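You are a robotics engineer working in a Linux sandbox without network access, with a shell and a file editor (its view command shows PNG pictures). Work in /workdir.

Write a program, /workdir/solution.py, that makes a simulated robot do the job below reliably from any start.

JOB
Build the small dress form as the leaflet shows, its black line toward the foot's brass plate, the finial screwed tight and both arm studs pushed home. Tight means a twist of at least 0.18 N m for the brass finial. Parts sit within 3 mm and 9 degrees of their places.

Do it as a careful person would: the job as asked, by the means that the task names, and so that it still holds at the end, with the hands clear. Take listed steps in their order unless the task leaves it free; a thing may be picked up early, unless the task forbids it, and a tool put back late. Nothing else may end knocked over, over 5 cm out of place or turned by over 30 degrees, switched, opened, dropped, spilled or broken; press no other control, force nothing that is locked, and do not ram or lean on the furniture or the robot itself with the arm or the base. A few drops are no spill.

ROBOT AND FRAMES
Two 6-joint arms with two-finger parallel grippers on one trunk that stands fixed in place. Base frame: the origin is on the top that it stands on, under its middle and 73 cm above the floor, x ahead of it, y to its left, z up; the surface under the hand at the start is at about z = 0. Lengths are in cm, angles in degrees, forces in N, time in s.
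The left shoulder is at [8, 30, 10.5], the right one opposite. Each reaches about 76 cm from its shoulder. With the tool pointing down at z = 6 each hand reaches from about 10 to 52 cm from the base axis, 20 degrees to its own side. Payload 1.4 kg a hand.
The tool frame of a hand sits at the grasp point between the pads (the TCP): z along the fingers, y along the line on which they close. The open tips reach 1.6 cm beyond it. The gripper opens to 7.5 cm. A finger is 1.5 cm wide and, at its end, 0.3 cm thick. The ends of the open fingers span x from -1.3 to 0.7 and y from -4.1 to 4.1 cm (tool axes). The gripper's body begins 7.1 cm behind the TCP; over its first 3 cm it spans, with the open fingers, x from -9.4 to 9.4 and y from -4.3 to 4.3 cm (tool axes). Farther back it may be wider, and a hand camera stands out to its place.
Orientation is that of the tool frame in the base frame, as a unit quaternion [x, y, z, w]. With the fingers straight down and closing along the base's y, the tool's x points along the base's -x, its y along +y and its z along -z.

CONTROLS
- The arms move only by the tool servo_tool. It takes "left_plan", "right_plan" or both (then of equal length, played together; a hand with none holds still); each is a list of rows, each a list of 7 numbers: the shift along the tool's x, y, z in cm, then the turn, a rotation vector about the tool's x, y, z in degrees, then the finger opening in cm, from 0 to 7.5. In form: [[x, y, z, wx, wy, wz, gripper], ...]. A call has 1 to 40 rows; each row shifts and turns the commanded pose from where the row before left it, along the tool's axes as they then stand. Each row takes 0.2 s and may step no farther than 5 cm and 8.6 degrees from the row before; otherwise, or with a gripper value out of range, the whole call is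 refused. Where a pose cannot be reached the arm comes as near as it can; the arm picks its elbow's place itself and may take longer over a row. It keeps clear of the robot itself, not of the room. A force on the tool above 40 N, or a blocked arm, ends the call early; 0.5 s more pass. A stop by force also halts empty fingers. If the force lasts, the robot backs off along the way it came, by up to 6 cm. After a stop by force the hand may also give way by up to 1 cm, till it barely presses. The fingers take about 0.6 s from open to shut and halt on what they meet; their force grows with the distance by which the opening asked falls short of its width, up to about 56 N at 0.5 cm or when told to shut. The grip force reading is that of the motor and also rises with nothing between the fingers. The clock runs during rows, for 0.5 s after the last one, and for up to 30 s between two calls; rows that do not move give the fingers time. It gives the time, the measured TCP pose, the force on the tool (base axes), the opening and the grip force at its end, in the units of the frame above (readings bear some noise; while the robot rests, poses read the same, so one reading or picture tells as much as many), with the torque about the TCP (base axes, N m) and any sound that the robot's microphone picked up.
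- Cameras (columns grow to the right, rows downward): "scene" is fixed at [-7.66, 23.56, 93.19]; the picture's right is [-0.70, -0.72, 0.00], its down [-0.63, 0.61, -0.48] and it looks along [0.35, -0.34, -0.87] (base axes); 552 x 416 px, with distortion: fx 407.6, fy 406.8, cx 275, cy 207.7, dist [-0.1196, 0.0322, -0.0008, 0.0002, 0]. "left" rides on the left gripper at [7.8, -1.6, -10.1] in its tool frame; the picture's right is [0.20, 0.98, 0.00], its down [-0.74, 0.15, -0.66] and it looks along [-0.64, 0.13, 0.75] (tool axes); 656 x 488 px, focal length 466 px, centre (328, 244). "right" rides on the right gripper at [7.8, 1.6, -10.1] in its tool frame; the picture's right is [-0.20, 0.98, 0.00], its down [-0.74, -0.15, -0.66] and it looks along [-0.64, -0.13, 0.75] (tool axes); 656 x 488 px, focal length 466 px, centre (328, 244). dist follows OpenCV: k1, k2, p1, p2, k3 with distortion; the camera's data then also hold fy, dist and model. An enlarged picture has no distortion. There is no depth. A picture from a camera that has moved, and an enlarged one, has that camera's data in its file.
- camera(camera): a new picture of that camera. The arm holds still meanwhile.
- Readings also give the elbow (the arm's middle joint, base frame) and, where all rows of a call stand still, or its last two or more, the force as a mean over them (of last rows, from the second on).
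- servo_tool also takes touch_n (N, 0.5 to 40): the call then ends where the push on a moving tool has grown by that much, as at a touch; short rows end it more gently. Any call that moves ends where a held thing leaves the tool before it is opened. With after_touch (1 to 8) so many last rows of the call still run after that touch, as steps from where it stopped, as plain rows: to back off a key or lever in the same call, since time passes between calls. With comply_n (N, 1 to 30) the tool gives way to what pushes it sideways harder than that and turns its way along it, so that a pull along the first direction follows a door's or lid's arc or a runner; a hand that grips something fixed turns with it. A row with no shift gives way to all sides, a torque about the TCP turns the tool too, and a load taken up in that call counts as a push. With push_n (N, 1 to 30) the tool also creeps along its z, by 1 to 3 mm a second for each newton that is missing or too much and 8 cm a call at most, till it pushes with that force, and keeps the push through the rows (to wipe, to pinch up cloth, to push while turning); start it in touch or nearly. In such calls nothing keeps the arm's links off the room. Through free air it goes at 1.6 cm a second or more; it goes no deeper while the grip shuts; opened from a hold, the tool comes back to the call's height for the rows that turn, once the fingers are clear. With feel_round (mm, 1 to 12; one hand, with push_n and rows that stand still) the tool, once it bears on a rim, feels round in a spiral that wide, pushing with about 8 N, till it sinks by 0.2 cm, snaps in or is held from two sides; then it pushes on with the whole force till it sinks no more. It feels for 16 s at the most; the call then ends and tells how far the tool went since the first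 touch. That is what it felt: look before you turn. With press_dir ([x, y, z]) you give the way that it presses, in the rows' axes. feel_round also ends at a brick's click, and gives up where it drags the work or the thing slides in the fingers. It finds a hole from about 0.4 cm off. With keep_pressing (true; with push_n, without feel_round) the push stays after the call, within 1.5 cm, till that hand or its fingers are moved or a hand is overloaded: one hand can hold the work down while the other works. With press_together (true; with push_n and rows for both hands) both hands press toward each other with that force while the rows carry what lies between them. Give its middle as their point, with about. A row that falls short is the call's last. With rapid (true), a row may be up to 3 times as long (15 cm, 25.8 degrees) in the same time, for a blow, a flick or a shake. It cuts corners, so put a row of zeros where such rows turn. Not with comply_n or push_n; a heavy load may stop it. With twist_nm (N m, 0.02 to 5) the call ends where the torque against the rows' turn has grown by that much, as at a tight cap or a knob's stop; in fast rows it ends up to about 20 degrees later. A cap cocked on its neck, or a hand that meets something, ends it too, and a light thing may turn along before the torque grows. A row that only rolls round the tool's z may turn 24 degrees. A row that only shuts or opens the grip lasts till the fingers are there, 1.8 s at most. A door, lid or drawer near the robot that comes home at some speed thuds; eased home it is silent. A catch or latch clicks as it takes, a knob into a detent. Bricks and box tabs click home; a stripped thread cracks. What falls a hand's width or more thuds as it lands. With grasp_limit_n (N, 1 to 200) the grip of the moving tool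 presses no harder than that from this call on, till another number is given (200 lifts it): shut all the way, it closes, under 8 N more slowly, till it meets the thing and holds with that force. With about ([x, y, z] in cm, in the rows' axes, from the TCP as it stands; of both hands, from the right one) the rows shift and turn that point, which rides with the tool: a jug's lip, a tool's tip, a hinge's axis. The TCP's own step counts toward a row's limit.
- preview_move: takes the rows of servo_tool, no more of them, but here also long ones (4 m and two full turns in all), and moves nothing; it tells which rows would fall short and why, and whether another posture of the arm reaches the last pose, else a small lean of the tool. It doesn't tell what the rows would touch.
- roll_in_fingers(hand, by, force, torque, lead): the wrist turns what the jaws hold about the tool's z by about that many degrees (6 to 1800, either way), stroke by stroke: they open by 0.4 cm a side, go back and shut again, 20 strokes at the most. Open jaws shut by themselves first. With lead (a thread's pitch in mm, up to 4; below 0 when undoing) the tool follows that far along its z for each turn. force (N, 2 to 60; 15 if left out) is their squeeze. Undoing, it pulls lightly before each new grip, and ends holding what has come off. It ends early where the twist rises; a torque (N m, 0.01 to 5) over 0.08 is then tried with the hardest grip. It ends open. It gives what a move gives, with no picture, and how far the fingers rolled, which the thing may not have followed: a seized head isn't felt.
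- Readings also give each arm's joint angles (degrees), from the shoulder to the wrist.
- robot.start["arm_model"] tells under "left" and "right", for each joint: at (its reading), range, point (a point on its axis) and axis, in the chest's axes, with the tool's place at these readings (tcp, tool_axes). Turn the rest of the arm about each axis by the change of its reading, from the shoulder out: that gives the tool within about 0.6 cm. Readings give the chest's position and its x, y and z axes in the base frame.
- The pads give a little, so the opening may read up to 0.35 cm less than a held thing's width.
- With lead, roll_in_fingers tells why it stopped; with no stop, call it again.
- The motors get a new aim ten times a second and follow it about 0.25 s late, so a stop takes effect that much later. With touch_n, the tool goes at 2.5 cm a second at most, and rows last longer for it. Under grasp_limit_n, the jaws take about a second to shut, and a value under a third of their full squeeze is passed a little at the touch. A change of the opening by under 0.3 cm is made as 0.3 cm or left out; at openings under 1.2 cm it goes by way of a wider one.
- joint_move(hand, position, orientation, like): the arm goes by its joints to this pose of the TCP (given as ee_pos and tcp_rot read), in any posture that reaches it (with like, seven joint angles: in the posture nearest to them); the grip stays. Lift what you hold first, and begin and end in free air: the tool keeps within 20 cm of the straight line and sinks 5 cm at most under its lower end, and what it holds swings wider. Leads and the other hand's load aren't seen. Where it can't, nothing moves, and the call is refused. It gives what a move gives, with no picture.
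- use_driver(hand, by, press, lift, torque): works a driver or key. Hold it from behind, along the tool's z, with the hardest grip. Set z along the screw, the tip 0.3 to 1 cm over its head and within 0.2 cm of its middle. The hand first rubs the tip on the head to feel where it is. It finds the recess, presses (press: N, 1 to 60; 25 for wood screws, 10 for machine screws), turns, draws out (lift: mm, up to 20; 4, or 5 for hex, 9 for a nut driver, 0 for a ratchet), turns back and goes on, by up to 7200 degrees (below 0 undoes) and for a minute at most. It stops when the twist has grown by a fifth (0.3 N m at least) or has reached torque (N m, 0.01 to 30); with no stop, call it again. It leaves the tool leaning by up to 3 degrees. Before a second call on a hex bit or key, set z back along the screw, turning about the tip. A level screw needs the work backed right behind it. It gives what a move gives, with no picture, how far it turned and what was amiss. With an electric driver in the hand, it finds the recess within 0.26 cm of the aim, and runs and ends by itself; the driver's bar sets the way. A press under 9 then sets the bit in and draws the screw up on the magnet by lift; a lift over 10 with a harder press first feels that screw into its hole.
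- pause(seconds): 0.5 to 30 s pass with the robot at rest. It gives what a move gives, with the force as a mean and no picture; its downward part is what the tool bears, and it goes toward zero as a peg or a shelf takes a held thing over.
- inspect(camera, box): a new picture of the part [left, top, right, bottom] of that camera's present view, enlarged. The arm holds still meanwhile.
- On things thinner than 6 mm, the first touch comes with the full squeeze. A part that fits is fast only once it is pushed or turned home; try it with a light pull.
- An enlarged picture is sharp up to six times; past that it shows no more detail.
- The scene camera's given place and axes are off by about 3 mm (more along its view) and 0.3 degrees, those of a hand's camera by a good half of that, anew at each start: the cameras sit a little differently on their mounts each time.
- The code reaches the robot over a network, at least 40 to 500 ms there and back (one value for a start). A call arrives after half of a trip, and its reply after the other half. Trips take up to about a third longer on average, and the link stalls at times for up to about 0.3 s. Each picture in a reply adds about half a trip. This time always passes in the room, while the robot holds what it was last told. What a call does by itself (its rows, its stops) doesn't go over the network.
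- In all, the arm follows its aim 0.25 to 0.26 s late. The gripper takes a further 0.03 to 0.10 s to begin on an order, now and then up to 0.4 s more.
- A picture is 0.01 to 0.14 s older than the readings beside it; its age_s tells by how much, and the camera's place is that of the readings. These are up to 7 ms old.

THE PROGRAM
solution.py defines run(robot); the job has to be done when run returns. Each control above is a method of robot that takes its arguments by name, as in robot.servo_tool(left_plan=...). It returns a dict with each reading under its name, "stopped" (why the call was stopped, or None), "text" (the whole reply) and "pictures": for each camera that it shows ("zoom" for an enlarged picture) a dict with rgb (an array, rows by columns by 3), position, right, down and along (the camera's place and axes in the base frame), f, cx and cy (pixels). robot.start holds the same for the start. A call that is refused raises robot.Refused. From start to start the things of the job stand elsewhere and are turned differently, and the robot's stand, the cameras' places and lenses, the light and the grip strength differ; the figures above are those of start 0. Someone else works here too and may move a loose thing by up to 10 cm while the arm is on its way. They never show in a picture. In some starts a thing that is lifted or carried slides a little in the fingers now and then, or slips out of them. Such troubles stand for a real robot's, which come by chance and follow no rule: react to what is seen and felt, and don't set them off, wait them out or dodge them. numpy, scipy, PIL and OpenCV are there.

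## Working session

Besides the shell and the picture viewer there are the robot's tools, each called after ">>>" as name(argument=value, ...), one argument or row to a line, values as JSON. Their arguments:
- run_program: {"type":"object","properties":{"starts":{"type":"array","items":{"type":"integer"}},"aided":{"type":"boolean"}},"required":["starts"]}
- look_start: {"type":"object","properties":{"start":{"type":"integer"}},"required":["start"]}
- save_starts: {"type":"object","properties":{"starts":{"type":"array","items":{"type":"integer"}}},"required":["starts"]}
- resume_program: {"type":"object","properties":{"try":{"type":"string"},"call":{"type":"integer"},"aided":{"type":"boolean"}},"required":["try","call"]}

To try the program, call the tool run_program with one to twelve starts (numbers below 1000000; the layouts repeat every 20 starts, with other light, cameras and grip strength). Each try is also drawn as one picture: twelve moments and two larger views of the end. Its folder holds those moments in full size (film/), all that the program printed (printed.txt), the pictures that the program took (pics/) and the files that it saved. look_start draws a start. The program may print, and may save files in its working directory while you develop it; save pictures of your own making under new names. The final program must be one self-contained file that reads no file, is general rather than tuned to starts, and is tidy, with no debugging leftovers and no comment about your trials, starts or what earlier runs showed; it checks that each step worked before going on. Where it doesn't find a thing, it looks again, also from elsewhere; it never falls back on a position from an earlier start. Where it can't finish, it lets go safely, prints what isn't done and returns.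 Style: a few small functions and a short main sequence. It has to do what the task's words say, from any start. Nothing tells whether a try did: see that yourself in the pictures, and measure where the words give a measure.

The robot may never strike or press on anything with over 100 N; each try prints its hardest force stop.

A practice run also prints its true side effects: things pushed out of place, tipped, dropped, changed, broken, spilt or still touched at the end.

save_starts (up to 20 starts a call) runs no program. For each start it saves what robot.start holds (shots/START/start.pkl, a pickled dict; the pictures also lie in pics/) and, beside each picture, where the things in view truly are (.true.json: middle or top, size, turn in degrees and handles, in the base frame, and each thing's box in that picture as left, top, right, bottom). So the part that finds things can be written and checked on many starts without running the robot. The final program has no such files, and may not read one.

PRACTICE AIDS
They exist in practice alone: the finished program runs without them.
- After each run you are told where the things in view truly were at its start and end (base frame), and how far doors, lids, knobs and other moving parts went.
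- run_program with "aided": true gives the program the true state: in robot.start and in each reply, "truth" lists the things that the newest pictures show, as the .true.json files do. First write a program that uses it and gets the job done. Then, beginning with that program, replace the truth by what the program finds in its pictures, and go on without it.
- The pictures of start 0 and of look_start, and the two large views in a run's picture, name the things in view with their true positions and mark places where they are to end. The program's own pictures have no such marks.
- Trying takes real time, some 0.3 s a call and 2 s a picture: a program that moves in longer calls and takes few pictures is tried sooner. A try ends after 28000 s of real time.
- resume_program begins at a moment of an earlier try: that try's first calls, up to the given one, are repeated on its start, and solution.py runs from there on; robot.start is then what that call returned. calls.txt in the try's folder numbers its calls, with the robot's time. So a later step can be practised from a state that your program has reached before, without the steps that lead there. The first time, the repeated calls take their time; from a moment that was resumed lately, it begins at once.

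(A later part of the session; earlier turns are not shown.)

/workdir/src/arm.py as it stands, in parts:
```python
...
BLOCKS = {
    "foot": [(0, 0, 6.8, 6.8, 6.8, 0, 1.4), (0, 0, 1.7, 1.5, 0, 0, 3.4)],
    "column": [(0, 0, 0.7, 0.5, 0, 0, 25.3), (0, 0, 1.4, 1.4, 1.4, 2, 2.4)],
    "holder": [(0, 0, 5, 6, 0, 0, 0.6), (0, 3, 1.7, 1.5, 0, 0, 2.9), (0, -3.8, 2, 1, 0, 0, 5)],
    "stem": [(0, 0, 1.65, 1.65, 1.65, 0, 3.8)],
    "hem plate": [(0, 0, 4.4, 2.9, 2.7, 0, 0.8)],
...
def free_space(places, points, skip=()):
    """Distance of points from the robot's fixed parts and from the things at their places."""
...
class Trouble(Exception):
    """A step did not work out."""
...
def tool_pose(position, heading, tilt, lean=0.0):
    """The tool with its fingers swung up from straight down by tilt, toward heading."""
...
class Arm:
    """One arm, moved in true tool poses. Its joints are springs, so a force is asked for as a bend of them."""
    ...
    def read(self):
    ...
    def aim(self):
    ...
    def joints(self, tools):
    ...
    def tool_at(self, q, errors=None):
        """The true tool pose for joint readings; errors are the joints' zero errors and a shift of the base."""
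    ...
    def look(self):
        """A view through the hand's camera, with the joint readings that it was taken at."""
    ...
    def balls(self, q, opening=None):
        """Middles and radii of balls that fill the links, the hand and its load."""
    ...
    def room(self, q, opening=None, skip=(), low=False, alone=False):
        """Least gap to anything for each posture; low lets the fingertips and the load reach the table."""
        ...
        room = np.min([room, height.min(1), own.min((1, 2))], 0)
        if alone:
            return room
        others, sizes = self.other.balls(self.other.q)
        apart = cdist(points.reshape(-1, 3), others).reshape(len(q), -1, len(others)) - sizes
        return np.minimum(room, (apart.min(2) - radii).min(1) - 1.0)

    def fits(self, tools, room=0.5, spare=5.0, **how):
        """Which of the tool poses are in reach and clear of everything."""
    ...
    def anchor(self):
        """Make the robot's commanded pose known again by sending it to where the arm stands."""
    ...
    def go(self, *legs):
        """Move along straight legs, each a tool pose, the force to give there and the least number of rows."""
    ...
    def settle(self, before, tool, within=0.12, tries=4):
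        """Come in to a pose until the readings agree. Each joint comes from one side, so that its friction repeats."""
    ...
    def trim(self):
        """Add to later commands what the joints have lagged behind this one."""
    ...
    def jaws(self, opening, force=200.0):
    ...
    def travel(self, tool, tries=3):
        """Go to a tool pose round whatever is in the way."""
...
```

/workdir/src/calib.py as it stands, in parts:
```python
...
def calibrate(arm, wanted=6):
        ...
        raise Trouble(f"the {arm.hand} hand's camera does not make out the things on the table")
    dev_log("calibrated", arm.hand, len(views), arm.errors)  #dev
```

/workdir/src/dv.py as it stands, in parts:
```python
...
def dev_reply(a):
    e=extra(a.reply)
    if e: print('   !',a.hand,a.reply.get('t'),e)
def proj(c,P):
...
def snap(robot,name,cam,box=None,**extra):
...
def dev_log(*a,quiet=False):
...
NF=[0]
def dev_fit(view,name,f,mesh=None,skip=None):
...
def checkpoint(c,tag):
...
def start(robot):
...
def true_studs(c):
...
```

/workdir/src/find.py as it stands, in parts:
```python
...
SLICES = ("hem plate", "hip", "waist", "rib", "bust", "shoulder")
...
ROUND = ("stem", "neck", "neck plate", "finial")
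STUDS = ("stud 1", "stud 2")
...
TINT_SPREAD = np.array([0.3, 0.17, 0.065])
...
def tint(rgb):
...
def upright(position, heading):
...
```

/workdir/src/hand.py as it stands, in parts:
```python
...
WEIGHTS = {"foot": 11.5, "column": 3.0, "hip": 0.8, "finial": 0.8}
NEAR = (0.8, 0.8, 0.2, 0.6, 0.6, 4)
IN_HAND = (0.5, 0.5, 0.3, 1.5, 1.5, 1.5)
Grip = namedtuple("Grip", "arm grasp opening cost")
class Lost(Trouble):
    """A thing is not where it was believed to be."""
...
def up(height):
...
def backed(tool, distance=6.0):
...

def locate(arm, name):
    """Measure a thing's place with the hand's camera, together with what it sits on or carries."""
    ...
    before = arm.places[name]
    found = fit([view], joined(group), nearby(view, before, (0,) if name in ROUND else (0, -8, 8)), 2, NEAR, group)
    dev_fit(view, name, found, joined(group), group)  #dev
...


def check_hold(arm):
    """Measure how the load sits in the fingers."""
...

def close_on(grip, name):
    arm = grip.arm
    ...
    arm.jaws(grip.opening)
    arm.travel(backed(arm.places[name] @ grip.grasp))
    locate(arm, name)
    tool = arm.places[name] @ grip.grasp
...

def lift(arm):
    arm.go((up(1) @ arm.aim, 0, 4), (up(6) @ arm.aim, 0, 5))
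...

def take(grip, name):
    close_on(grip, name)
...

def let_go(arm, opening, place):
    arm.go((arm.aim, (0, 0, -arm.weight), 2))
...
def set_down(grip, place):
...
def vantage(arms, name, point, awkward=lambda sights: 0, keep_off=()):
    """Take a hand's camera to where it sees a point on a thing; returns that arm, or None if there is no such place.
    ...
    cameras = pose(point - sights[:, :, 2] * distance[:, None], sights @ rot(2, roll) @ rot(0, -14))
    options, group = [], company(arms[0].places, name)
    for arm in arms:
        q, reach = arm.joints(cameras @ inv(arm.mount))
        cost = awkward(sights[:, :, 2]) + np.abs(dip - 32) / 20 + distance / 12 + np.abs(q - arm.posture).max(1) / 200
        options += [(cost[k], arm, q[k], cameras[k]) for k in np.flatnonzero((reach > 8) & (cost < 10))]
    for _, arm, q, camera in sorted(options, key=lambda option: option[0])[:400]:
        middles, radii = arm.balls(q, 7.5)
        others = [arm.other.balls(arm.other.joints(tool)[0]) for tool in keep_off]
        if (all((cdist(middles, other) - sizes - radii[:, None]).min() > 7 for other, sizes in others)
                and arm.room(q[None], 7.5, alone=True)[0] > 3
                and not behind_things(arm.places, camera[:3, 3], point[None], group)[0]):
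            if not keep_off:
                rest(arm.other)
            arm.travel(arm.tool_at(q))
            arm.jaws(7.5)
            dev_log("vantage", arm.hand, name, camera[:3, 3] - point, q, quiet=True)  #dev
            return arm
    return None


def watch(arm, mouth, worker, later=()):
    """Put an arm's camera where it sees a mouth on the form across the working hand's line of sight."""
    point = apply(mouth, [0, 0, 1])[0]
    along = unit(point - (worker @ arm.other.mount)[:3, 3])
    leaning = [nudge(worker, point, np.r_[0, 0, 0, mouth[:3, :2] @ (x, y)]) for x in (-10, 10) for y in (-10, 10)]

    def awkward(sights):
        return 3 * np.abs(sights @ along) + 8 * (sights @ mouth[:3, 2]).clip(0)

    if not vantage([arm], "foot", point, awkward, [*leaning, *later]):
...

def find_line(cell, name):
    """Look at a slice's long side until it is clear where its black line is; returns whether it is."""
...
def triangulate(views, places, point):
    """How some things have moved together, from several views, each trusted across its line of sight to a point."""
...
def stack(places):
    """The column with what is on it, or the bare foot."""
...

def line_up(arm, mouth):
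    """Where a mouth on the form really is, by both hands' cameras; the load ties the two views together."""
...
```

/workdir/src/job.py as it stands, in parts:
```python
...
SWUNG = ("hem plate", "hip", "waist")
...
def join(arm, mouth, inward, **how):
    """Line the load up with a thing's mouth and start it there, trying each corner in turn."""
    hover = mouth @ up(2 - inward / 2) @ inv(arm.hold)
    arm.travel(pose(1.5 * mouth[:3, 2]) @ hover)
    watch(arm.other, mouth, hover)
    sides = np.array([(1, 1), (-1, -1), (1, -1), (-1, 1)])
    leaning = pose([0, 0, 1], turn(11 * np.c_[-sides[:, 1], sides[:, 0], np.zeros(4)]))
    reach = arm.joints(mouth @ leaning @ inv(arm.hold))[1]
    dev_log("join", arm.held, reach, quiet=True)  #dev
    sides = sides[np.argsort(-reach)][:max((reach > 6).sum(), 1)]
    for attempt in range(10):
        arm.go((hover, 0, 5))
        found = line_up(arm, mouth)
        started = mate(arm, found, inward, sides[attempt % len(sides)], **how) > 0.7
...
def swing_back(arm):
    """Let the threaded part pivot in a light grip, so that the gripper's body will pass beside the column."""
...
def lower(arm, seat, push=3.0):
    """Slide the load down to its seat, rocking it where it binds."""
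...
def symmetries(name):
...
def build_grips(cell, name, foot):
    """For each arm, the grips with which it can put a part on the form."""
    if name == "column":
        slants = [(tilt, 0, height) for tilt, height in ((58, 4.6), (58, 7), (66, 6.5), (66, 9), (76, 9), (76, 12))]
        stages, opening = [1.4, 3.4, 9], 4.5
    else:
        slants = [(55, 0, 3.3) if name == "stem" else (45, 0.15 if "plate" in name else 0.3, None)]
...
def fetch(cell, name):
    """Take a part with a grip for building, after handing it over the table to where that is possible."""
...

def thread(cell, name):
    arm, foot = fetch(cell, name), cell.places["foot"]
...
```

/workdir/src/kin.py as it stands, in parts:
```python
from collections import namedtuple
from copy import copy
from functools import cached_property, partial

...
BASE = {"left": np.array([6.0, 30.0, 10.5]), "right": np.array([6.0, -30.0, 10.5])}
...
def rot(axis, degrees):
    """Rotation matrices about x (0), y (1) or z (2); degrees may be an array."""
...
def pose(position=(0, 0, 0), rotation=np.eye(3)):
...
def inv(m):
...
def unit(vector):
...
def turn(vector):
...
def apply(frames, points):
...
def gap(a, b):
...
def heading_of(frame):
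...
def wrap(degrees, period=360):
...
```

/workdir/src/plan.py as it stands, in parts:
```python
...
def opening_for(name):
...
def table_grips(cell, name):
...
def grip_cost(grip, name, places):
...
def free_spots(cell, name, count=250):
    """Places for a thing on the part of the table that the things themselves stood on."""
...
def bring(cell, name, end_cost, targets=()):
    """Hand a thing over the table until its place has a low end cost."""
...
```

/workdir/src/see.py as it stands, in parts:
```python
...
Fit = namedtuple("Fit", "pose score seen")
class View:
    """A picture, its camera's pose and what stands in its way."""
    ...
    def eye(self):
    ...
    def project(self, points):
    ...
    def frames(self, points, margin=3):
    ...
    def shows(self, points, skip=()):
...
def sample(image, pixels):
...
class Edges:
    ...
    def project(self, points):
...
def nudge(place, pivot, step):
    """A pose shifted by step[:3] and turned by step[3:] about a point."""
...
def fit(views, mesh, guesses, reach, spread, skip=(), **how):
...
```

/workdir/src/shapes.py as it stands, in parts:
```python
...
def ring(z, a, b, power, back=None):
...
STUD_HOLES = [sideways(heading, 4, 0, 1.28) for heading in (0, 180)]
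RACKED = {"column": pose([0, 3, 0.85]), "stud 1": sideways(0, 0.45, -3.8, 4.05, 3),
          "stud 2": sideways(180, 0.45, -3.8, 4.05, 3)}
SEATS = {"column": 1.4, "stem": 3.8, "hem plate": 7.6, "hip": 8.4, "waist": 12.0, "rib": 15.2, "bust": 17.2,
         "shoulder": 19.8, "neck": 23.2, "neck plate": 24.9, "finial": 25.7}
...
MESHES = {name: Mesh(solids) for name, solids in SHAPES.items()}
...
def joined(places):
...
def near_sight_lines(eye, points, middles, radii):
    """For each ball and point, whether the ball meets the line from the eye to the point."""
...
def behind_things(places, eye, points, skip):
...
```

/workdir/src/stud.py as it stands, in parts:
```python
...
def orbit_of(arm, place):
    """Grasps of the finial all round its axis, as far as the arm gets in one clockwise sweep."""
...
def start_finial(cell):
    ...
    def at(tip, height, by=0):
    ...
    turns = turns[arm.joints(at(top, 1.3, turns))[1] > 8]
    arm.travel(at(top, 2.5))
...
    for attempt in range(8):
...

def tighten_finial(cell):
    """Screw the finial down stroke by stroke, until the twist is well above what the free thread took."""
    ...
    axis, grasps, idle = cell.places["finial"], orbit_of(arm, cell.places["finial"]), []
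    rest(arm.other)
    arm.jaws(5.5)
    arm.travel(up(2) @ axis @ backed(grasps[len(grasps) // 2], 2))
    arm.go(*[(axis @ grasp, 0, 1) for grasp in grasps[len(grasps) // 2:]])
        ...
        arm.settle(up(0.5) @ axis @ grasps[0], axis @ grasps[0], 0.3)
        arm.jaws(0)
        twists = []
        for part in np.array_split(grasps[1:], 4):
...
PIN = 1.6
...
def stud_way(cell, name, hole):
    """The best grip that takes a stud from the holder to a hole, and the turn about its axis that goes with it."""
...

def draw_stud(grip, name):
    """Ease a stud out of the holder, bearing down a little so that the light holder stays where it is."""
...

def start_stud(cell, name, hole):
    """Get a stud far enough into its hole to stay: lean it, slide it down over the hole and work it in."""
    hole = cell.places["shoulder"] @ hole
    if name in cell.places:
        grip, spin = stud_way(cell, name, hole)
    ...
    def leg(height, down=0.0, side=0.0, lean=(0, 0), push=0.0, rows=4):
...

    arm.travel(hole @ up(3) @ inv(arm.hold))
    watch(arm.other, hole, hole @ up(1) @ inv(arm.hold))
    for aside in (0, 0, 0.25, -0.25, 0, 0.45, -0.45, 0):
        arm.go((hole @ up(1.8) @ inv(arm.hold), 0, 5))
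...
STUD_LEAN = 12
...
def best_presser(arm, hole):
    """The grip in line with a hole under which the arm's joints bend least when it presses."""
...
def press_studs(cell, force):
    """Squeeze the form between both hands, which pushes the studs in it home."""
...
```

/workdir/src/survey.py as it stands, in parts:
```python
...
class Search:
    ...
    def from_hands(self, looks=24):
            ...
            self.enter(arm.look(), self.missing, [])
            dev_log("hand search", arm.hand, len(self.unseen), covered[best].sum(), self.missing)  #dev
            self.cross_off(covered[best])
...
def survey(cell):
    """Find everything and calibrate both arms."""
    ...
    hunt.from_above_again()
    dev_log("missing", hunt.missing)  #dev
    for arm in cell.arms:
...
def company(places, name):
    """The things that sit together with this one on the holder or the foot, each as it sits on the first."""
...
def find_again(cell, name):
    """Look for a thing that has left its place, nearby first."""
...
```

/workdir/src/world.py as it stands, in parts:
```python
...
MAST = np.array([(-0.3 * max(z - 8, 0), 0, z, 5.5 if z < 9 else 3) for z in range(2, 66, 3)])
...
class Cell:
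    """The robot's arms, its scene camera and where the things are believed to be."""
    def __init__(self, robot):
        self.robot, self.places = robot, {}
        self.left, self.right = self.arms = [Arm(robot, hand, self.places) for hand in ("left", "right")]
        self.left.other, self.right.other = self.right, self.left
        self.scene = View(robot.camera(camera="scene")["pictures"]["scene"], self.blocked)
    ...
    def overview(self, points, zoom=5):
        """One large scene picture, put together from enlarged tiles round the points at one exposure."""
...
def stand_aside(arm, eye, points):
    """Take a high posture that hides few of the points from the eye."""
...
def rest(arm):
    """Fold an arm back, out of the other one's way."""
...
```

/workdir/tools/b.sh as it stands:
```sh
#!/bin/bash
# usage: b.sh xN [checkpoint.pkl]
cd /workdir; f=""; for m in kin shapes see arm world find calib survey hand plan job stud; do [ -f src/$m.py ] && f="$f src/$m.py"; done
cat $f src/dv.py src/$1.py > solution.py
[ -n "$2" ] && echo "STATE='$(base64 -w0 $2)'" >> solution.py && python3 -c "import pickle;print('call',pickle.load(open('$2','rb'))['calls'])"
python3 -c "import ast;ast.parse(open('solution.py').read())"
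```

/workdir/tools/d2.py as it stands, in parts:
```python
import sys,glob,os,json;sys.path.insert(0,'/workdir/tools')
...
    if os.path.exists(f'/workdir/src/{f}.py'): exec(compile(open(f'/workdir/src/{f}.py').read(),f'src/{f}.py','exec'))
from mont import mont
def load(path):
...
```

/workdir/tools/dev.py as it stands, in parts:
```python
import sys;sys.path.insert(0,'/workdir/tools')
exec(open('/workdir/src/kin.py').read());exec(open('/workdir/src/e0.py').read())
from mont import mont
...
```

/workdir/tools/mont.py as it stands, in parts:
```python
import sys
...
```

```bash
cd /workdir && python3 - <<'E'
def sub(f,a,b):
    s=open(f).read();assert a in s,(f,a);open(f,'w').write(s.replace(a,b))
def cut(f,a,b,new):
    s=open(f).read();i=s.index(a);j=s.index(b,i) if b else len(s);open(f,'w').write(s[:i]+new+s[j:])
open('tools/ed.py','w').write('''def sub(f,a,b):
    f='/workdir/src/'+f+'.py';s=open(f).read();assert a in s,(f,a);open(f,'w').write(s.replace(a,b))
def cut(f,a,b,new=''):
    f='/workdir/src/'+f+'.py';s=open(f).read();i=s.index(a);j=s.index(b,i+1) if b else len(s);open(f,'w').write(s[:i]+new+s[j:])
''')
sub('src/kin.py','from copy import copy\n','from contextlib import contextmanager, suppress\nfrom copy import copy\n')
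cut('src/hand.py','def take(grip','def let_go','''def draw_out(grip, name):
    """Ease a part out of the holder, and see that the light holder does not come along."""
    arm, length = grip.arm, 2.0 if name == "column" else 1.6
    for attempt in range(4):
        close_on(grip, name)
        seat = arm.places["holder"] @ RACKED[name]
        axis = arm.places["holder"][:3, :3] @ RACKED[name][:3, 2].round()
        pivot = seat[:3, 3] + axis
        level = nudge(arm.aim, pivot, np.r_[0, 0, 0, np.degrees(np.cross(seat[:3, 2], axis))])
        rocks = (1.5 + attempt) * np.array([(0, 0), (1, 0), (0, 1), (-1, 0), (0, -1), (0, 0)]) @ seat[:3, :2].T
        first = [(nudge(level, pivot, np.r_[0.24 * k * axis, rock]), (0, 0, -1), 3) for k, rock in enumerate(rocks)]
        for legs, wanted in ((first, 0.3), ([(pose((length + 1.3) * axis) @ level, 0, 8)], length + 0.1)):
            arm.go(*legs)
            locate(arm, "holder", IN_HAND)
            drawn = (inv(arm.places["holder"] @ RACKED[name]) @ arm.tool @ arm.hold)[2, 3]
            dev_log("drawn", drawn, arm.places["holder"][:3, 3], quiet=True)  #dev
            if drawn < wanted:
                break
        else:
            return
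        arm.go((level, 0, 6))
        arm.places["holder"] = seat @ inv(RACKED[name])
        let_go(arm, grip.opening, arm.aim @ inv(grip.grasp))
        arm.go((backed(arm.aim), 0, 5))
    raise Trouble(f"the {name} does not come out of the holder")


def take(grip, name):
    arm = grip.arm
    if "holder" in company(arm.places, name):
        draw_out(grip, name)
    else:
        close_on(grip, name)
    arm.go((up(1) @ arm.aim, 0, 4), (up(3.5 if name == "column" else 6) @ arm.aim, 0, 5))
    check_hold(arm)


''')
cut('src/hand.py','def lift(arm)','def draw_out','')
sub('src/hand.py','def locate(arm, name):','def locate(arm, name, spread=NEAR):')
sub('src/hand.py','2, NEAR, group)','2, spread, group)')
sub('src/hand.py','''    arm.travel(backed(arm.places[name] @ grip.grasp))
''','''    if name == "column":
        look_down_at(arm, name, arm.places[name] @ grip.grasp)
    arm.travel(backed(arm.places[name] @ grip.grasp))
''')
sub('src/hand.py','def close_on(','''def look_down_at(arm, name, tool):
    """Locate a thing from higher up than a flat grip would see it."""
    heading, point = np.degrees(np.arctan2(tool[1, 2], tool[0, 2])), arm.places[name][:3, 3] + [0, 0, 2]
    tools = np.array([backed(tool_pose(point, heading + by, tilt), distance)
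                      for tilt in (40, 30, 20) for distance in (8, 11, 14) for by in (0, 15, -15)])
    for tool in tools[arm.fits(tools, room=1.5)][:1]:
        arm.travel(tool)
        locate(arm, name)


def close_on(''')
cut('src/hand.py','    options, group = [], company','def find_line','''    options, group = [], company(arms[0].places, name)
    for arm in arms:
        q, reach = arm.joints(cameras @ inv(arm.mount))
        cost = awkward(sights[:, :, 2]) + np.abs(dip - 32) / 20 + distance / 12 + np.abs(q - arm.posture).max(1) / 200
        good = np.flatnonzero((reach > 8) & (cost < 10))
        good = good[arm.room(q[good], 7.5, alone=True) > 3]
        for tool in keep_off:
            good = good[arm.apart(q[good], arm.other.joints(tool)[0], 7.5) > 7]
        options += [(cost[k], arm, q[k], cameras[k]) for k in good]
    for _, arm, q, camera in sorted(options, key=lambda option: option[0]):
        if not behind_things(arm.places, camera[:3, 3], point[None], group)[0]:
            if not len(keep_off):
                rest(arm.other)
            arm.travel(arm.tool_at(q))
            arm.jaws(7.5)
            dev_log("vantage", arm.hand, name, len(options), _, camera[:3, 3] - point, q, quiet=True)  #dev
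            return arm
    dev_log("NO vantage", name, quiet=True)  #dev
    return None


def watch(arm, mouth, workers):
    """Put an arm's camera where it sees a mouth on the form across the line of sight of the working hand's poses."""
    point = apply(mouth, [0, 0, 1])[0]
    along = unit(point - (workers[0] @ arm.other.mount)[:3, 3])
    vantage([arm], "foot", point, lambda sights: 3 * np.abs(sights @ along) + 6 * (sights @ mouth[:3, 2]).clip(0), workers)


''')
sub('src/arm.py','''        if alone:
            return room
        others, sizes = self.other.balls(self.other.q)
        apart = cdist(points.reshape(-1, 3), others).reshape(len(q), -1, len(others)) - sizes
        return np.minimum(room, (apart.min(2) - radii).min(1) - 1.0)
''','''        return room if alone else np.minimum(room, self.apart(q, self.other.q, opening) - 1.0)

    def apart(self, q, other_q, opening=None):
        """Gap to the other arm for each posture."""
        (points, radii), (others, sizes) = self.balls(q, opening), self.other.balls(other_q)
        return ((cdist(points.reshape(-1, 3), others) - sizes).min(1).reshape(points.shape[:2]) - radii).min(1)
''')
cut('src/hand.py','def line_up',None,'''def tie(view, places):
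    """Correct a view's camera by where it shows things whose places are trusted."""
    point = next(iter(places.values()))[:3, 3]
    view.camera = pose(point - apply(triangulate([view], places, point), point)[0]) @ view.camera


def line_up(arm, mouth):
    """Where a mouth on the form really is, by both hands' cameras; the load ties the two views together."""
    if arm.width < 0.5:
        raise Lost(arm.held)
    own, other, load = arm.look(), arm.other.look(), arm.tool @ arm.hold
    load = triangulate([own], {arm.held: load}, load[:3, 3]) @ load
    arm.hold = inv(arm.tool) @ load
    with suppress(Lost):
        tie(other, {arm.held: load})
    return triangulate([own, other], stack(arm.places), mouth[:3, 3]) @ mouth
''')
cut('src/job.py','    watch(arm.other, mouth, hover)','    for attempt in range(10)','''    sides = np.array([(1, 1), (-1, -1), (1, -1), (-1, 1)])
    leaning = mouth @ pose([0, 0, 1], turn(11 * np.c_[-sides[:, 1], sides[:, 0], np.zeros(4)])) @ inv(arm.hold)
    reach = arm.joints(leaning)[1]
    dev_log("join", arm.held, reach, quiet=True)  #dev
    order = np.argsort(-reach)[:max((reach > 6).sum(), 1)]
    sides = sides[order]
    watch(arm.other, mouth, [hover, *leaning[order]])
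''')
sub('src/job.py','    hover = mouth @ up(2 - inward / 2) @ inv(arm.hold)\n','    hover = mouth @ up(2 - inward / 2) @ inv(arm.hold)\n    rest(arm.other)\n')
cut('src/job.py','def thread(',None,'''def seat_load(arm, seat, opening):
    """Lower the load to its seat and let go; take hold again if the camera shows it hanging above."""
    name, place = arm.held, arm.places["foot"] @ up(SEATS[arm.held])
    for _ in range(3):
        lower(arm, seat)
        let_go(arm, opening, place)
        arm.go((backed(arm.aim, 4), 0, 5))
        view = arm.look()
        found = fit([view], MESHES[name], [seat], 1.5, (0.25, 0.25, 0.6, 1.5, 1.5, 3), (name,))
        dev_fit(view, name, found)  #dev
        dev_log("seated", NF[0], name, found.score, (found.pose - seat)[:3, 3], quiet=True)  #dev
        if found.score < 0.45 or (found.pose - seat)[2, 3] < 0.8:
            return
        arm.go((backed(arm.aim, -4), 0, 5))
        shut_on(arm, name)
    raise Trouble(f"the {name} does not stay on its seat")


def set_column(cell):
    arm = fetch(cell, "column")
    mouth = join(arm, cell.places["foot"] @ up(3.38), 1)
    seat_load(arm, pose(mouth[:3, 3], rot(2, heading_of(mouth))) @ up(SEATS["column"] - 3.38), 4.5)


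def thread(cell, name):
    arm, foot = fetch(cell, name), cell.places["foot"]
    begin = (0.35, 0.3) if name in ROUND else (0.3, 0.12)
    mouth = join(arm, foot @ up(25.4), -1, lean=(9, 7), begin=begin, play=1.2, push=3, shove=1.2)
    seat = pose([*foot[:2, 3], mouth[2, 3] - 25.4 + SEATS[name]], foot[:3, :3])
    rest(arm.other)
    if name in SWUNG:
        lower(arm, up(21 - SEATS[name]) @ seat, 0)
        swing_back(arm)
    seat_load(arm, seat, opening_for(name))
''')
sub('src/job.py','''        shut_on(arm, name)
''','''        arm.places[name] = found.pose
        shut_on(arm, name)
''')
cut('src/hand.py','''    arm.jaws(0)
    dev_log("shut"''','def draw_out','''    shut_on(arm, name)
    arm.hold[1, 3] = inv(grip.grasp)[1, 3]


def shut_on(arm, name):
    arm.jaws(0)
    dev_log("shut", name, arm.width, quiet=True)  #dev
    arm.held, arm.hold, arm.weight = name, inv(arm.tool) @ arm.places.pop(name), WEIGHTS.get(name, 0.3)
    arm.force[2] = -arm.weight


''')
cut('src/stud.py','def draw_stud','def start_stud','')
sub('src/stud.py','draw_stud(grip, name)','take(grip, name)')
sub('src/stud.py','watch(arm.other, top, at(top, 0.8), at(top, 0, turns[[0, -1]]))','watch(arm.other, top, at(top, 0, [0, turns[0], turns[-1]]))')
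sub('src/stud.py','''    arm.travel(hole @ up(3) @ inv(arm.hold))
    watch(arm.other, hole, hole @ up(1) @ inv(arm.hold))
''','''    mouth = hole
    rest(arm.other)
    arm.travel(leg(3)[0])
    watch(arm.other, hole, [leg(1.8)[0], leg(3)[0], leg(-1.8)[0], leg(1, lean=(0, STUD_LEAN))[0]])
''')
sub('src/stud.py','    arm.travel(at(top, 2.5))\n','    rest(arm.other)\n    arm.travel(at(top, 2.5))\n')
sub('src/stud.py','''    hole = cell.places["shoulder"] @ hole
''','')
open('src/stud.py','a').write('''

def stud_holes(cell):
    """Which stud is to go into which hole, and how awkward that is."""
    holes = cell.places["shoulder"] @ STUD_HOLES
    costs = [sum(stud_way(cell, name, hole)[0].cost for name, hole in zip(STUDS, holes[::way])) for way in (1, -1)]
    return dict(zip(STUDS, holes[::1 if costs[0] <= costs[1] else -1])), min(costs)


def crown(places):
    """The dark and the brass part on top of the form."""
    return {name: places[name] for name in ("neck plate", "finial")}


def stands_out(cell, name):
    """How far a stud is from home, as seen from the form's front or back."""
    home = cell.holes[name] @ up(-PIN)
    arm = vantage(cell.arms, "foot", home[:3, 3] + [0, 0, 2], lambda sights: 9 * np.abs(sights @ home[:3, 2] + 0.1))
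    if not arm:
        raise Trouble(f"no place to look at {name} from")
    view = arm.look()
    tie(view, crown(cell.places))
    spread = (*(0.08 + 0.8 * np.abs(home[:3, 2])), 2, 2, 2)
    found = fit([view], MESHES[name], [home @ up(0.4)], 1.2, spread, (name,))
    dev_fit(view, name, found)  #dev
    dev_log("stands out", NF[0], name, found.score, (inv(home) @ found.pose)[:3, 3], true_studs(cell), quiet=True)  #dev
    if found.score < 0.35:
        raise Lost(name)
    return (inv(home) @ found.pose)[2, 3]


def fit_stud(cell, name):
    cell.holes = cell.holes or stud_holes(cell)[0]
    hole = cell.holes[name]
    if name not in cell.places or gap(hole, cell.places[name])[0] > 2:
        start_stud(cell, name, hole)
    for force in (29, 34, 37):
        press_studs(cell, force)
        left = stands_out(cell, name)
        cell.places[name] = hole @ up(min(left, 1.2) * (left > 0.4) - PIN)
        if left <= 0.4:
            return
    raise Trouble(f"{name} does not go home")
''')
sub('src/world.py','self.robot, self.places = robot, {}\n','self.robot, self.places = robot, {}\n        self.top = self.site = self.holes = None\n')
open('src/main.py','w').write('''

# ---------------------------------------------------------------- the building site

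LOOSE = (*SLICES, *ROUND)


@contextmanager
def supposing(cell, foot, without=()):
    """For planning: the form stands finished on this foot, and only the given loose parts are gone from the table."""
    real = dict(cell.places)
    cell.places.update({"foot": foot, **{name: foot @ up(SEATS[name]) for name in ("column", *without)}})
    try:
        yield
    finally:
        cell.places.clear()
        cell.places.update(real)


def site_costs(cell, foot):
    """How awkward the steps of the job would be, one after the other, with the foot at this place."""
    racked = cell.places["column"] @ symmetries("column")
    with supposing(cell, foot, LOOSE):
        holes = sorted(cell.places["shoulder"] @ STUD_HOLES, key=lambda hole: -hole[1, 3])
        yield sum(best_presser(arm, hole).cost for arm, hole in zip(cell.arms, holes))
        for name in ("shoulder", "hem plate", "stem", "finial"):
            yield min((grip.cost for grip in build_grips(cell, name, foot)), default=np.inf)
        yield min((grip_cost(grip, "column", racked).min() for grip in build_grips(cell, "column", foot)), default=np.inf)
        yield stud_holes(cell)[1]
        yield 40 / max(len(orbit_of(arm, cell.places["finial"])) + 0.1 for arm in cell.arms)
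    ends = apply(foot, [(0, 0, 1), (0, 0, 27)])
    hidden = near_sight_lines(cell.scene.eye, ends, MAST[:, :3], MAST[:, 3] + 2).any(0) | ~cell.scene.frames(ends, 20)
    yield 3 * hidden.any()


def in_the_way(cell, name, site, spots):
    """For each spot of a loose part, infinite if it is on the site or could not be taken beside the form."""
    near = np.linalg.norm((spots - site)[:, :2, 3], axis=1) - BLOCKS[name][0][2] - 6.8
    with supposing(cell, site, [other for other in LOOSE if SEATS[other] < SEATS[name]]):
        costs = np.min([grip_cost(grip, name, spots) for grip in table_grips(cell, name)], 0)
    return np.where((near > 1.2) & (costs < 4), 0, np.inf)


def choose_site(cell):
    """The place for the foot at which both arms get at the form best, with few parts to be cleared away."""
    foot, options = cell.places["foot"], []
    for x, y, heading in np.mgrid[20:35:2, -8:9:2, 72:109:6].reshape(3, -1).T:
        site = upright((x, y, 0), heading + 180 * (abs(wrap(heading - heading_of(foot))) > 90))
        if free_space(cell.places, site[:3, 3], ("foot", *LOOSE)) > 8.5:
            crowd = np.array([free_space({name: cell.places[name]}, site[:3, 3]) for name in LOOSE])
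            total = 0.6 * (crowd < 8.3).sum() + 0.2 * (crowd < 12).sum()
            for cost in site_costs(cell, site):
                total += cost
                if total > min((option[0] for option in options), default=1e3):
                    break
            else:
                options.append((total, site))
    if not options:
        raise Trouble("there is no place where the arms can build the form")
    dev_log("site", options[-1][0], options[-1][1][:2, 3], heading_of(options[-1][1]), quiet=True)  #dev
    return options[-1][1]


def place_foot(cell):
    site = choose_site(cell)
    for name in LOOSE:
        if in_the_way(cell, name, site, cell.places[name][None])[0]:
            bring(cell, name, lambda spots: in_the_way(cell, name, site, spots) + (16 - gap(site, spots)[0]).clip(0) / 6)

    def off_site(spots):
        shift, angle = gap(site, spots)
        return np.where((shift < 1.2) & (angle < 4), 0, np.inf)

    bring(cell, "foot", off_site, [site])


# ---------------------------------------------------------------- the finished form

def lean_of(cell):
    """How far the finial stands beside the foot's axis, by the scene camera; None if that cannot be seen."""
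    points = apply(cell.places["foot"], [(0, 0, 27), (5, 0, 1), (-5, 0, 1), (0, 5, 1), (0, -5, 1)])
    for arm in cell.arms:
        stand_aside(arm, cell.scene.eye, points)
    view, shifts = cell.overview(points[:3]), []
    for group in ({"foot": cell.places["foot"]}, crown(cell.places)):
        place = next(iter(group.values()))
        mesh = joined({name: inv(place) @ at for name, at in group.items()})
        found = fit([view], mesh, [place], 2.5, (1, 1, 0.02, 0.5, 0.5, 3), (*group, "column"))
        dev_log("lean", found.score, found.seen, (found.pose - place)[:3, 3], quiet=True)  #dev
        if found.score < 0.3:
            return None
        shifts.append((found.pose - place)[:3, 3] * [1, 1, 0])
    return shifts[1] - shifts[0]


def straighten(cell):
    """The column has play in the foot and can stay leaning; stand it upright by the finial."""
    for attempt in range(5):
        lean, finial = lean_of(cell), cell.places["finial"]
        if attempt if lean is None else np.linalg.norm(lean) < 0.55:
            return
        arm, grasps = go_to_finial(cell)
        axis, grasp = sweep_back(arm, finial, grasps), grasps[len(grasps) // 2]
        arm.go(*[(axis @ grasp, 0, 1) for grasp in grasps[:len(grasps) // 2]])
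        arm.settle(up(0.5) @ axis @ grasp, axis @ grasp, 0.2)
        arm.jaws(0, 15)
        goal = pose((finial - axis)[:3, 3] * [1, 1, 0] if lean is None else -lean) @ arm.tool
        for _ in range(2):
            arm.go((goal, 0, 6))
            arm.trim()
        arm.jaws(3.2)
        arm.jaws(5.5)
        arm.go((backed(arm.aim, 4), 0, 4))
    raise Trouble("the form does not stay upright")


# ---------------------------------------------------------------- the whole job

def keep_track(cell):
    """Notice the loose things at whose places the scene camera shows bare table."""
    view = View(cell.robot.camera(camera="scene")["pictures"]["scene"], cell.blocked)
    for name in ("holder", *LOOSE):
        if name in cell.places and cell.places[name][2, 3] < 0.6:
            _, y, a, b, _, _, top = BLOCKS[name][0]
            inside, around = (apply(cell.places[name], ring(z, share * a, share * b, 2) + [0, y, 0])
                              for z, share in ((top, 0.7), (0, 2.2)))
            inside, around = inside[view.shows(inside, (name,))], around[view.shows(around)]
            if min(len(inside), len(around)) > 12:
                tints = [np.median(tint(sample(view.rgb, view.project(points))), 0) for points in (inside, around)]
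                if np.linalg.norm((tints[0] - tints[1]) / TINT_SPREAD) < 0.5:
                    dev_log("gone", name, tints[0] - tints[1])  #dev
                    find_again(cell, name)


def put_aside(cell, arm):
    """Set the load down at the easiest free spot."""
    grip, spots = Grip(arm, inv(arm.hold), opening_for(arm.held), 0), free_spots(cell, arm.held, 1000)
    costs = grip_cost(grip, arm.held, spots) + gap(arm.tool, spots)[0] / 50
    if np.isinf(costs).all():
        raise Trouble(f"no place to put the {arm.held} down")
    rest(arm.other)
    set_down(grip, spots[costs.argmin()])


def come_clear(arm):
    """After a mishap, draw the hand back from whatever it stands at; a threaded load goes up off the column."""
    arm.anchor()
    if arm.held in SEATS:
        x, y, z = (inv(arm.places["foot"]) @ arm.tool @ arm.hold)[:3, 3]
        top = 4 if np.hypot(x, y) > 3 or arm.held == "column" else 27.5
        arm.go((up(max(top + 1 - z, 0)) @ arm.aim, 0, int(2 * (top - z))))
    elif arm.room(arm.q[None])[0] < 1:
        if not arm.held and arm.width > 0.5:
            arm.jaws(arm.width + 1.5)
        ways = np.array([backed(arm.aim, 4), up(4) @ arm.aim, up(2) @ backed(arm.aim, 3)])
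        q, reach = arm.joints(ways)
        arm.go((ways[np.argmax(arm.room(q) + reach.clip(max=0))], 0, 6))


def recover(cell, trouble):
    """Free the hands and find what has been lost, so that the step can begin anew."""
    lost = [trouble.name] if isinstance(trouble, Lost) else []
    for arm in cell.arms:
        if arm.held:
            arm.jaws(0)
        if arm.held and arm.width < 0.5:
            lost.append(arm.held)
            load = arm.tool @ arm.hold
            cell.places[arm.held] = upright(load[:3, 3], heading_of(load))
            arm.held, arm.weight = None, 0.0
        come_clear(arm)
    for arm in cell.arms:
        if arm.held in ("foot", *LOOSE):
            lost = [name for name in lost if name != arm.held]
            check_hold(arm)
            put_aside(cell, arm)
    for name in dict.fromkeys(lost):
        if name in cell.places:
            find_again(cell, name)


def persist(cell, step, *names):
    """Carry out a step, and after a mishap put things in order and begin it again."""
    trouble = None
    for _ in range(6):
        try:
            if trouble:
                recover(cell, trouble)
            keep_track(cell)
            return step(cell, *names)
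        except Trouble as error:
            trouble = error
            dev_trouble(cell, trouble)  #dev
    raise trouble


def withdraw(cell):
    """Put down whatever the hands hold and fold the arms back."""
    with suppress(Trouble):
        for arm in cell.arms:
            come_clear(arm)
            if arm.held:
                put_aside(cell, arm)
    for arm in cell.arms:
        with suppress(Trouble):
            rest(arm)


STEPS = {
    "find the parts": (survey,),
    "place the foot": (place_foot,),
    "set the column": (set_column,),
    **{f"thread the {name}": (thread, name) for name in list(SEATS)[1:-1]},
    "start the finial": (start_finial,),
    "tighten the finial": (tighten_finial,),
    **{f"push {name} home": (fit_stud, name) for name in STUDS},
    "stand the form upright": (straighten,),
}


def run(robot):
    cell, todo = Cell(robot), dict(STEPS)
    cell = start(robot); todo = {k: v for k, v in todo.items() if k not in cell.__dict__.setdefault("done", [])}  #dev
    try:
        for title, step in list(todo.items()):
            persist(cell, *step)
            del todo[title]
            cell.done.append(title); checkpoint(cell, "%02d" % len(cell.done))  #dev
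        print("The dress form is built.")
    except (Trouble, robot.Refused) as trouble:
        print(f"Stopped: {trouble}. Not done: {', '.join(todo)}.")
    withdraw(cell)
    dev_end(cell)  #dev
''')
open('src/dv.py','a').write('''NT=[0]
def dev_trouble(c,t):
    import traceback
    NT[0]+=1;dev_log('TROUBLE',NT[0],CALLS[0],c.left.reply['t'],t,'<',' '.join(f.name for f in traceback.extract_tb(t.__traceback__)[1:]))
    for cam in('scene','left','right'): snap(c.robot,f't{NT[0]}{cam}',cam)
    if NT[0]>=MAXT: raise SystemExit
MAXT=8
def dev_end(c): pass
''')
sub('src/dv.py',"if e: print('   !',a.hand,a.reply.get('t'),e)","if e: dev_log('   !',a.hand,a.reply.get('t'),str(e)[:150],quiet='short' in str(e))")
sub('src/calib.py','len(views), arm.errors)','len(views), arm.errors, quiet=True)')
sub('src/survey.py','hunt.missing)  #dev','hunt.missing, quiet=True)  #dev')
sub('src/survey.py','self.missing)  #dev','self.missing, quiet=True)  #dev')
E
sed -i 's/plan job stud;/plan job stud main;/' tools/b.sh; : > src/x0.py; grep -n "src/" tools/d2.py
```

```text
3:    if os.path.exists(f'/workdir/src/{f}.py'): exec(compile(open(f'/workdir/src/{f}.py').read(),f'src/{f}.py','exec'))
```

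```bash
cd /workdir && sed -n 2p tools/d2.py && sed -i "2s/'stud'/'stud','main'/; 2s/stud dv/stud main dv/" tools/d2.py && python3 - <<'E'
exec(open('tools/ed.py').read())
cut('stud','def tighten_finial','        arm.settle(up(0.5)','''def go_to_finial(cell):
    """Bring the better placed hand round the finial, to the end of its sweep; returns the arm and the sweep's grasps."""
    finial = cell.places["finial"]
    arm = max(cell.arms, key=lambda arm: len(orbit_of(arm, finial)))
    grasps = orbit_of(arm, finial)
    rest(arm.other)
    arm.jaws(5.5)
    arm.travel(up(2) @ finial @ backed(grasps[len(grasps) // 2], 2))
    arm.go(*[(finial @ grasp, 0, 1) for grasp in grasps[len(grasps) // 2:]])
    return arm, grasps


def sweep_back(arm, finial, grasps):
    """Go back round the finial with open fingers; returns its place as seen from both ends of the sweep."""
    first = arm.look()
    arm.go(*[(finial @ grasp, 0, 1) for grasp in grasps[::-1]])
    moved = triangulate([first, arm.look()], {"finial": finial}, finial[:3, 3])
    return pose((moved @ finial)[:3, 3], finial[:3, :3])


def tighten_finial(cell):
    """Screw the finial down stroke by stroke, until the twist is well above what the free thread took."""
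    arm, grasps = go_to_finial(cell)
    foot, axis, idle = cell.places["foot"], cell.places["finial"], []
    for stroke in range(600 // len(grasps)):
        axis = sweep_back(arm, axis, grasps)
''')
E
cat >> tools/sim.py <<'E'
def line_up(arm,mouth): return mouth
def locate(arm,name,spread=None):
    v=FV();v.eye=(arm.tool@arm.mount)[:3,3];return v
def triangulate(*a): return np.eye(4)
def tie(*a): pass
def fit(views,mesh,guesses,*a,**k): return Fit(guesses[0]@up(-.4*(mesh in(MESHES['stud 1'],MESHES['stud 2']))),.8,1)
def dev_fit(*a): pass
def true_studs(c): pass
def keep_track(c): pass
def survey(c): pass
Arm.look=lambda a:None
LEAN=[0]
def lean_of(c):
    for a in c.arms: stand_aside(a,c.scene.eye,apply(c.places['foot'],[(0,0,27),(0,0,1)]))
    LEAN[0]+=1;return np.array([LEAN[0]%2,0,0.])
_rp=Kin.reply
def _reply(s):
    r=_rp(s);s.n=getattr(s,'n',0)+1
    for h in BASE:
        r[h+'_moment']=[0,0,.5];r[h+'_contact_force']=np.zeros(3)
        a=getattr(getattr(s,'cell',None),h,None)
        if a and a.held in STUDS and abs((a.aim@a.hold)[2,3]-21.08)>.9 and abs((a.aim@a.hold)[2,3]-21.08)<1.1: r[h+'_ee_pos']=r[h+'_ee_pos']-[0,0,(a.aim@a.hold)[2,3]-21.08]
    return r
Kin.reply=_reply
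def simrun(s):
    c=simcell(layout(s));c.holes=None;j=json.load(open(f'/workdir/shots/{s}/pics/000_scene.json'));c.scene=View(dict(pickle.load(open(f'/workdir/shots/{s}/start.pkl','rb'))['pictures']['scene']),c.blocked);LOG.clear();T=[]
    for title,step in STEPS.items():
        t=time.time()
        for k in range(3):
            try:
                if k: recover(c,Trouble())
                step[0](c,*step[1:]);break
            except Trouble as e:
                import traceback;print('  ',s,title,'FAIL',e,[f.name for f in traceback.extract_tb(e.__traceback__)[1:]])
        else: break
        T.append(round(time.time()-t))
    print(s,[l for l in LOG if l.startswith(('site','NO'))],'moves',' '.join(l.split()[1] for l in LOG if l.startswith('move')),'t',round(c.robot.t),'cpu',T[1:2],sum(T));return c
E
cat > tools/all.py <<'E'
import sys
exec(open('/workdir/tools/sim.py').read())
for s in map(int,sys.argv[1:]): simrun(s)
E
time OMP_NUM_THREADS=1 timeout 500 python3 -u tools/all.py 5 2>&1 | tail -20
```

```text
for f in ('kin','shapes','see','arm','world','find','calib','survey','hand','plan','job','stud','dv'):
Traceback (most recent call last):
  File "/workdir/tools/all.py", line 3, in <module>
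    for s in map(int,sys.argv[1:]): simrun(s)
                                    ~~~~~~^^^
  File "<string>", line 72, in simrun
  File "src/survey.py", line 88, in survey
    hunt.from_above()
    ~~~~~~~~~~~~~~~^^
  File "src/survey.py", line 49, in from_above
    self.enter(self.cell.overview(self.unseen[shown]), self.groups, self.seen)
               ~~~~~~~~~~~~~~~~~~^^^^^^^^^^^^^^^^^^^^
  File "src/world.py", line 27, in overview
    wide = View(self.robot.camera(camera="scene")["pictures"]["scene"], self.blocked)
                ^^^^^^^^^^^^^^^^^
AttributeError: 'Kin' object has no attribute 'camera'
real	0m1.093s
user	0m0.912s
sys	0m0.075s
```

```bash
cd /workdir && echo "del STEPS['find the parts']" >> tools/sim.py && export OMP_NUM_THREADS=1 OPENBLAS_NUM_THREADS=1; (timeout 560 python3 -u tools/all.py 5 0 1 2 3 4 6 7 8 9 > /tmp/a.txt 2>&1 & timeout 560 python3 -u tools/all.py 10 11 12 13 14 15 16 17 18 19 > /tmp/b.txt 2>&1; wait); cat /tmp/a.txt /tmp/b.txt | cut -c1-260
```

```text
   5 start the finial FAIL the finial does not take the thread ['start_finial']
   5 start the finial FAIL the finial does not take the thread ['start_finial']
   5 start the finial FAIL the finial does not take the thread ['start_finial']
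5 ['site 3.35 [20. -4.] 96.00', 'NO vantage foot', 'NO vantage foot'] moves neck foot hip waist rib t 1422 cpu [1] 45
   0 start the finial FAIL the finial does not take the thread ['start_finial']
   0 start the finial FAIL the finial does not take the thread ['start_finial']
   0 start the finial FAIL the finial does not take the thread ['start_finial']
0 ['site 4.93 [24. -4.] -72.00', 'NO vantage foot', 'NO vantage foot', 'NO vantage foot'] moves hem foot waist rib bust shoulder t 1447 cpu [1] 44
   1 start the finial FAIL the finial does not take the thread ['start_finial']
   1 start the finial FAIL the finial does not take the thread ['start_finial']
   1 start the finial FAIL the finial does not take the thread ['start_finial']
1 ['site 2.84 [22. -6.] 90.00', 'NO vantage foot', 'NO vantage foot', 'NO vantage foot', 'NO vantage foot', 'NO vantage foot', 'NO vantage foot', 'NO vantage foot', 'NO vantage foot'] moves foot stem hip waist rib bust shoulder finial t 1465 cpu [1] 48
   2 start the finial FAIL the finial does not take the thread ['start_finial']
   2 start the finial FAIL the finial does not take the thread ['start_finial']
   2 start the finial FAIL the finial does not take the thread ['start_finial']
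2 ['site 5.04 [24. -6.] -78.00', 'NO vantage foot', 'NO vantage foot', 'NO vantage foot', 'NO vantage foot', 'NO vantage foot', 'NO vantage foot'] moves hem rib foot hip waist rib bust shoulder t 1474 cpu [1] 42
   3 start the finial FAIL the finial does not take the thread ['start_finial']
   3 start the finial FAIL the finial does not take the thread ['start_finial']
   3 start the finial FAIL the finial does not take the thread ['start_finial']
3 ['site 3.19 [24. -4.] 96.00', 'NO vantage foot'] moves stem finial foot foot hem hip waist rib bust shoulder t 1605 cpu [1] 63
   4 start the finial FAIL the finial does not take the thread ['start_finial']
   4 start the finial FAIL the finial does not take the thread ['start_finial']
   4 start the finial FAIL the finial does not take the thread ['start_finial']
4 ['site 4.55 [28. -2.] -78.00'] moves bust foot hem hip waist rib bust neck t 1562 cpu [1] 56
   6 start the finial FAIL the finial does not take the thread ['start_finial']
   6 start the finial FAIL the finial does not take the thread ['start_finial']
   6 start the finial FAIL the finial does not take the thread ['start_finial']
6 ['site 3.36 [20.  2.] -96.00', 'NO vantage foot'] moves foot hem hip waist bust shoulder t 1498 cpu [1] 32
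   7 start the finial FAIL the finial does not take the thread ['start_finial']
   7 start the finial FAIL the finial does not take the thread ['start_finial']
   7 start the finial FAIL the finial does not take the thread ['start_finial']
7 ['site 3.48 [20.  2.] 102.00'] moves rib foot hem hip waist rib bust shoulder t 1511 cpu [1] 47
   8 start the finial FAIL the finial does not take the thread ['start_finial']
   8 start the finial FAIL the finial does not take the thread ['start_finial']
   8 start the finial FAIL the finial does not take the thread ['start_finial']
8 ['site 3.69 [28. -2.] 102.00'] moves foot hip waist rib bust t 1477 cpu [1] 42
   9 start the finial FAIL the finial does not take the thread ['start_finial']
   9 start the finial FAIL the finial does not take the thread ['start_finial']
   9 start the finial FAIL the finial does not take the thread ['start_finial']
9 ['site 3.61 [26. -2.] 78.00'] moves foot hem hip waist rib bust shoulder neck t 1611 cpu [1] 58
   10 place the foot FAIL there is no place where the arms can build the form ['place_foot', 'choose_site']
   10 place the foot FAIL there is no place where the arms can build the form ['place_foot', 'choose_site']
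   10 place the foot FAIL there is no place where the arms can build the form ['place_foot', 'choose_site']
10 [] moves  t 0 cpu [] 0
   11 place the foot FAIL the foot does not get to a good place ['place_foot', 'bring']
   11 place the foot FAIL the foot does not get to a good place ['place_foot', 'bring']
   11 place the foot FAIL the foot does not get to a good place ['place_foot', 'bring']
11 ['site 4.05 [20. -4.] -84.00', 'site 3.25 [20. -4.] -84.00', 'site 3.25 [20. -4.] -84.00'] moves neck foot foot foot foot foot foot foot foot foot foot foot foot foot foot foot foot foot foot t 487 cpu [] 0
   12 place the foot FAIL no way to take the waist ['place_foot', 'bring', 'next_move']
   12 place the foot FAIL no way to take the waist ['place_foot', 'bring', 'next_move']
   12 place the foot FAIL no way to take the waist ['place_foot', 'bring', 'next_move']
12 ['site 3.49 [22.  6.] 90.00', 'site 3.49 [22.  6.] 90.00', 'site 3.49 [22.  6.] 90.00'] moves  t 0 cpu [] 0
   13 start the finial FAIL the finial does not take the thread ['start_finial']
   13 start the finial FAIL the finial does not take the thread ['start_finial']
   13 start the finial FAIL the finial does not take the thread ['start_finial']
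13 ['site 3.62 [26.  4.] -96.00'] moves foot hem hip bust shoulder t 1447 cpu [1] 44
   14 start the finial FAIL the finial does not take the thread ['start_finial']
   14 start the finial FAIL the finial does not take the thread ['start_finial']
   14 start the finial FAIL the finial does not take the thread ['start_finial']
14 ['site 3.84 [22. -6.] -90.00', 'NO vantage foot', 'NO vantage foot', 'NO vantage foot', 'NO vantage foot'] moves bust foot hip waist rib bust shoulder t 1447 cpu [1] 60
   15 start the finial FAIL the finial does not take the thread ['start_finial']
   15 start the finial FAIL the finial does not take the thread ['start_finial']
   15 start the finial FAIL the finial does not take the thread ['start_finial']
15 ['site 3.43 [20. -4.] -84.00', 'NO vantage foot', 'NO vantage foot', 'NO vantage foot', 'NO vantage foot', 'NO vantage foot', 'NO vantage foot'] moves foot hip waist rib t 1345 cpu [1] 36
   16 start the finial FAIL the finial does not take the thread ['start_finial']
   16 start the finial FAIL the finial does not take the thread ['start_finial']
   16 start the finial FAIL the finial does not take the thread ['start_finial']
16 ['site 3.59 [26. -6.] 96.00', 'NO vantage foot', 'NO vantage foot', 'NO vantage foot'] moves foot hem hip waist rib t 1432 cpu [1] 52
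   17 start the finial FAIL the finial does not take the thread ['start_finial']
   17 start the finial FAIL the finial does not take the thread ['start_finial']
   17 start the finial FAIL the finial does not take the thread ['start_finial']
17 ['site 3.69 [28. -2.] -78.00'] moves foot foot hem waist rib bust t 1505 cpu [1] 60
   18 start the finial FAIL the finial does not take the thread ['start_finial']
   18 start the finial FAIL the finial does not take the thread ['start_finial']
   18 start the finial FAIL the finial does not take the thread ['start_finial']
18 ['site 3.64 [24. -6.] -84.00', 'NO vantage foot', 'NO vantage foot', 'NO vantage foot', 'NO vantage foot', 'NO vantage foot'] moves foot hip waist t 1310 cpu [1] 42
   19 start the finial FAIL the finial does not take the thread ['start_finial']
   19 start the finial FAIL the finial does not take the thread ['start_finial']
   19 start the finial FAIL the finial does not take the thread ['start_finial']
19 ['site 4.31 [28.  6.] 108.00', 'NO vantage foot'] moves foot foot hip waist rib shoulder t 1434 cpu [1] 49
```

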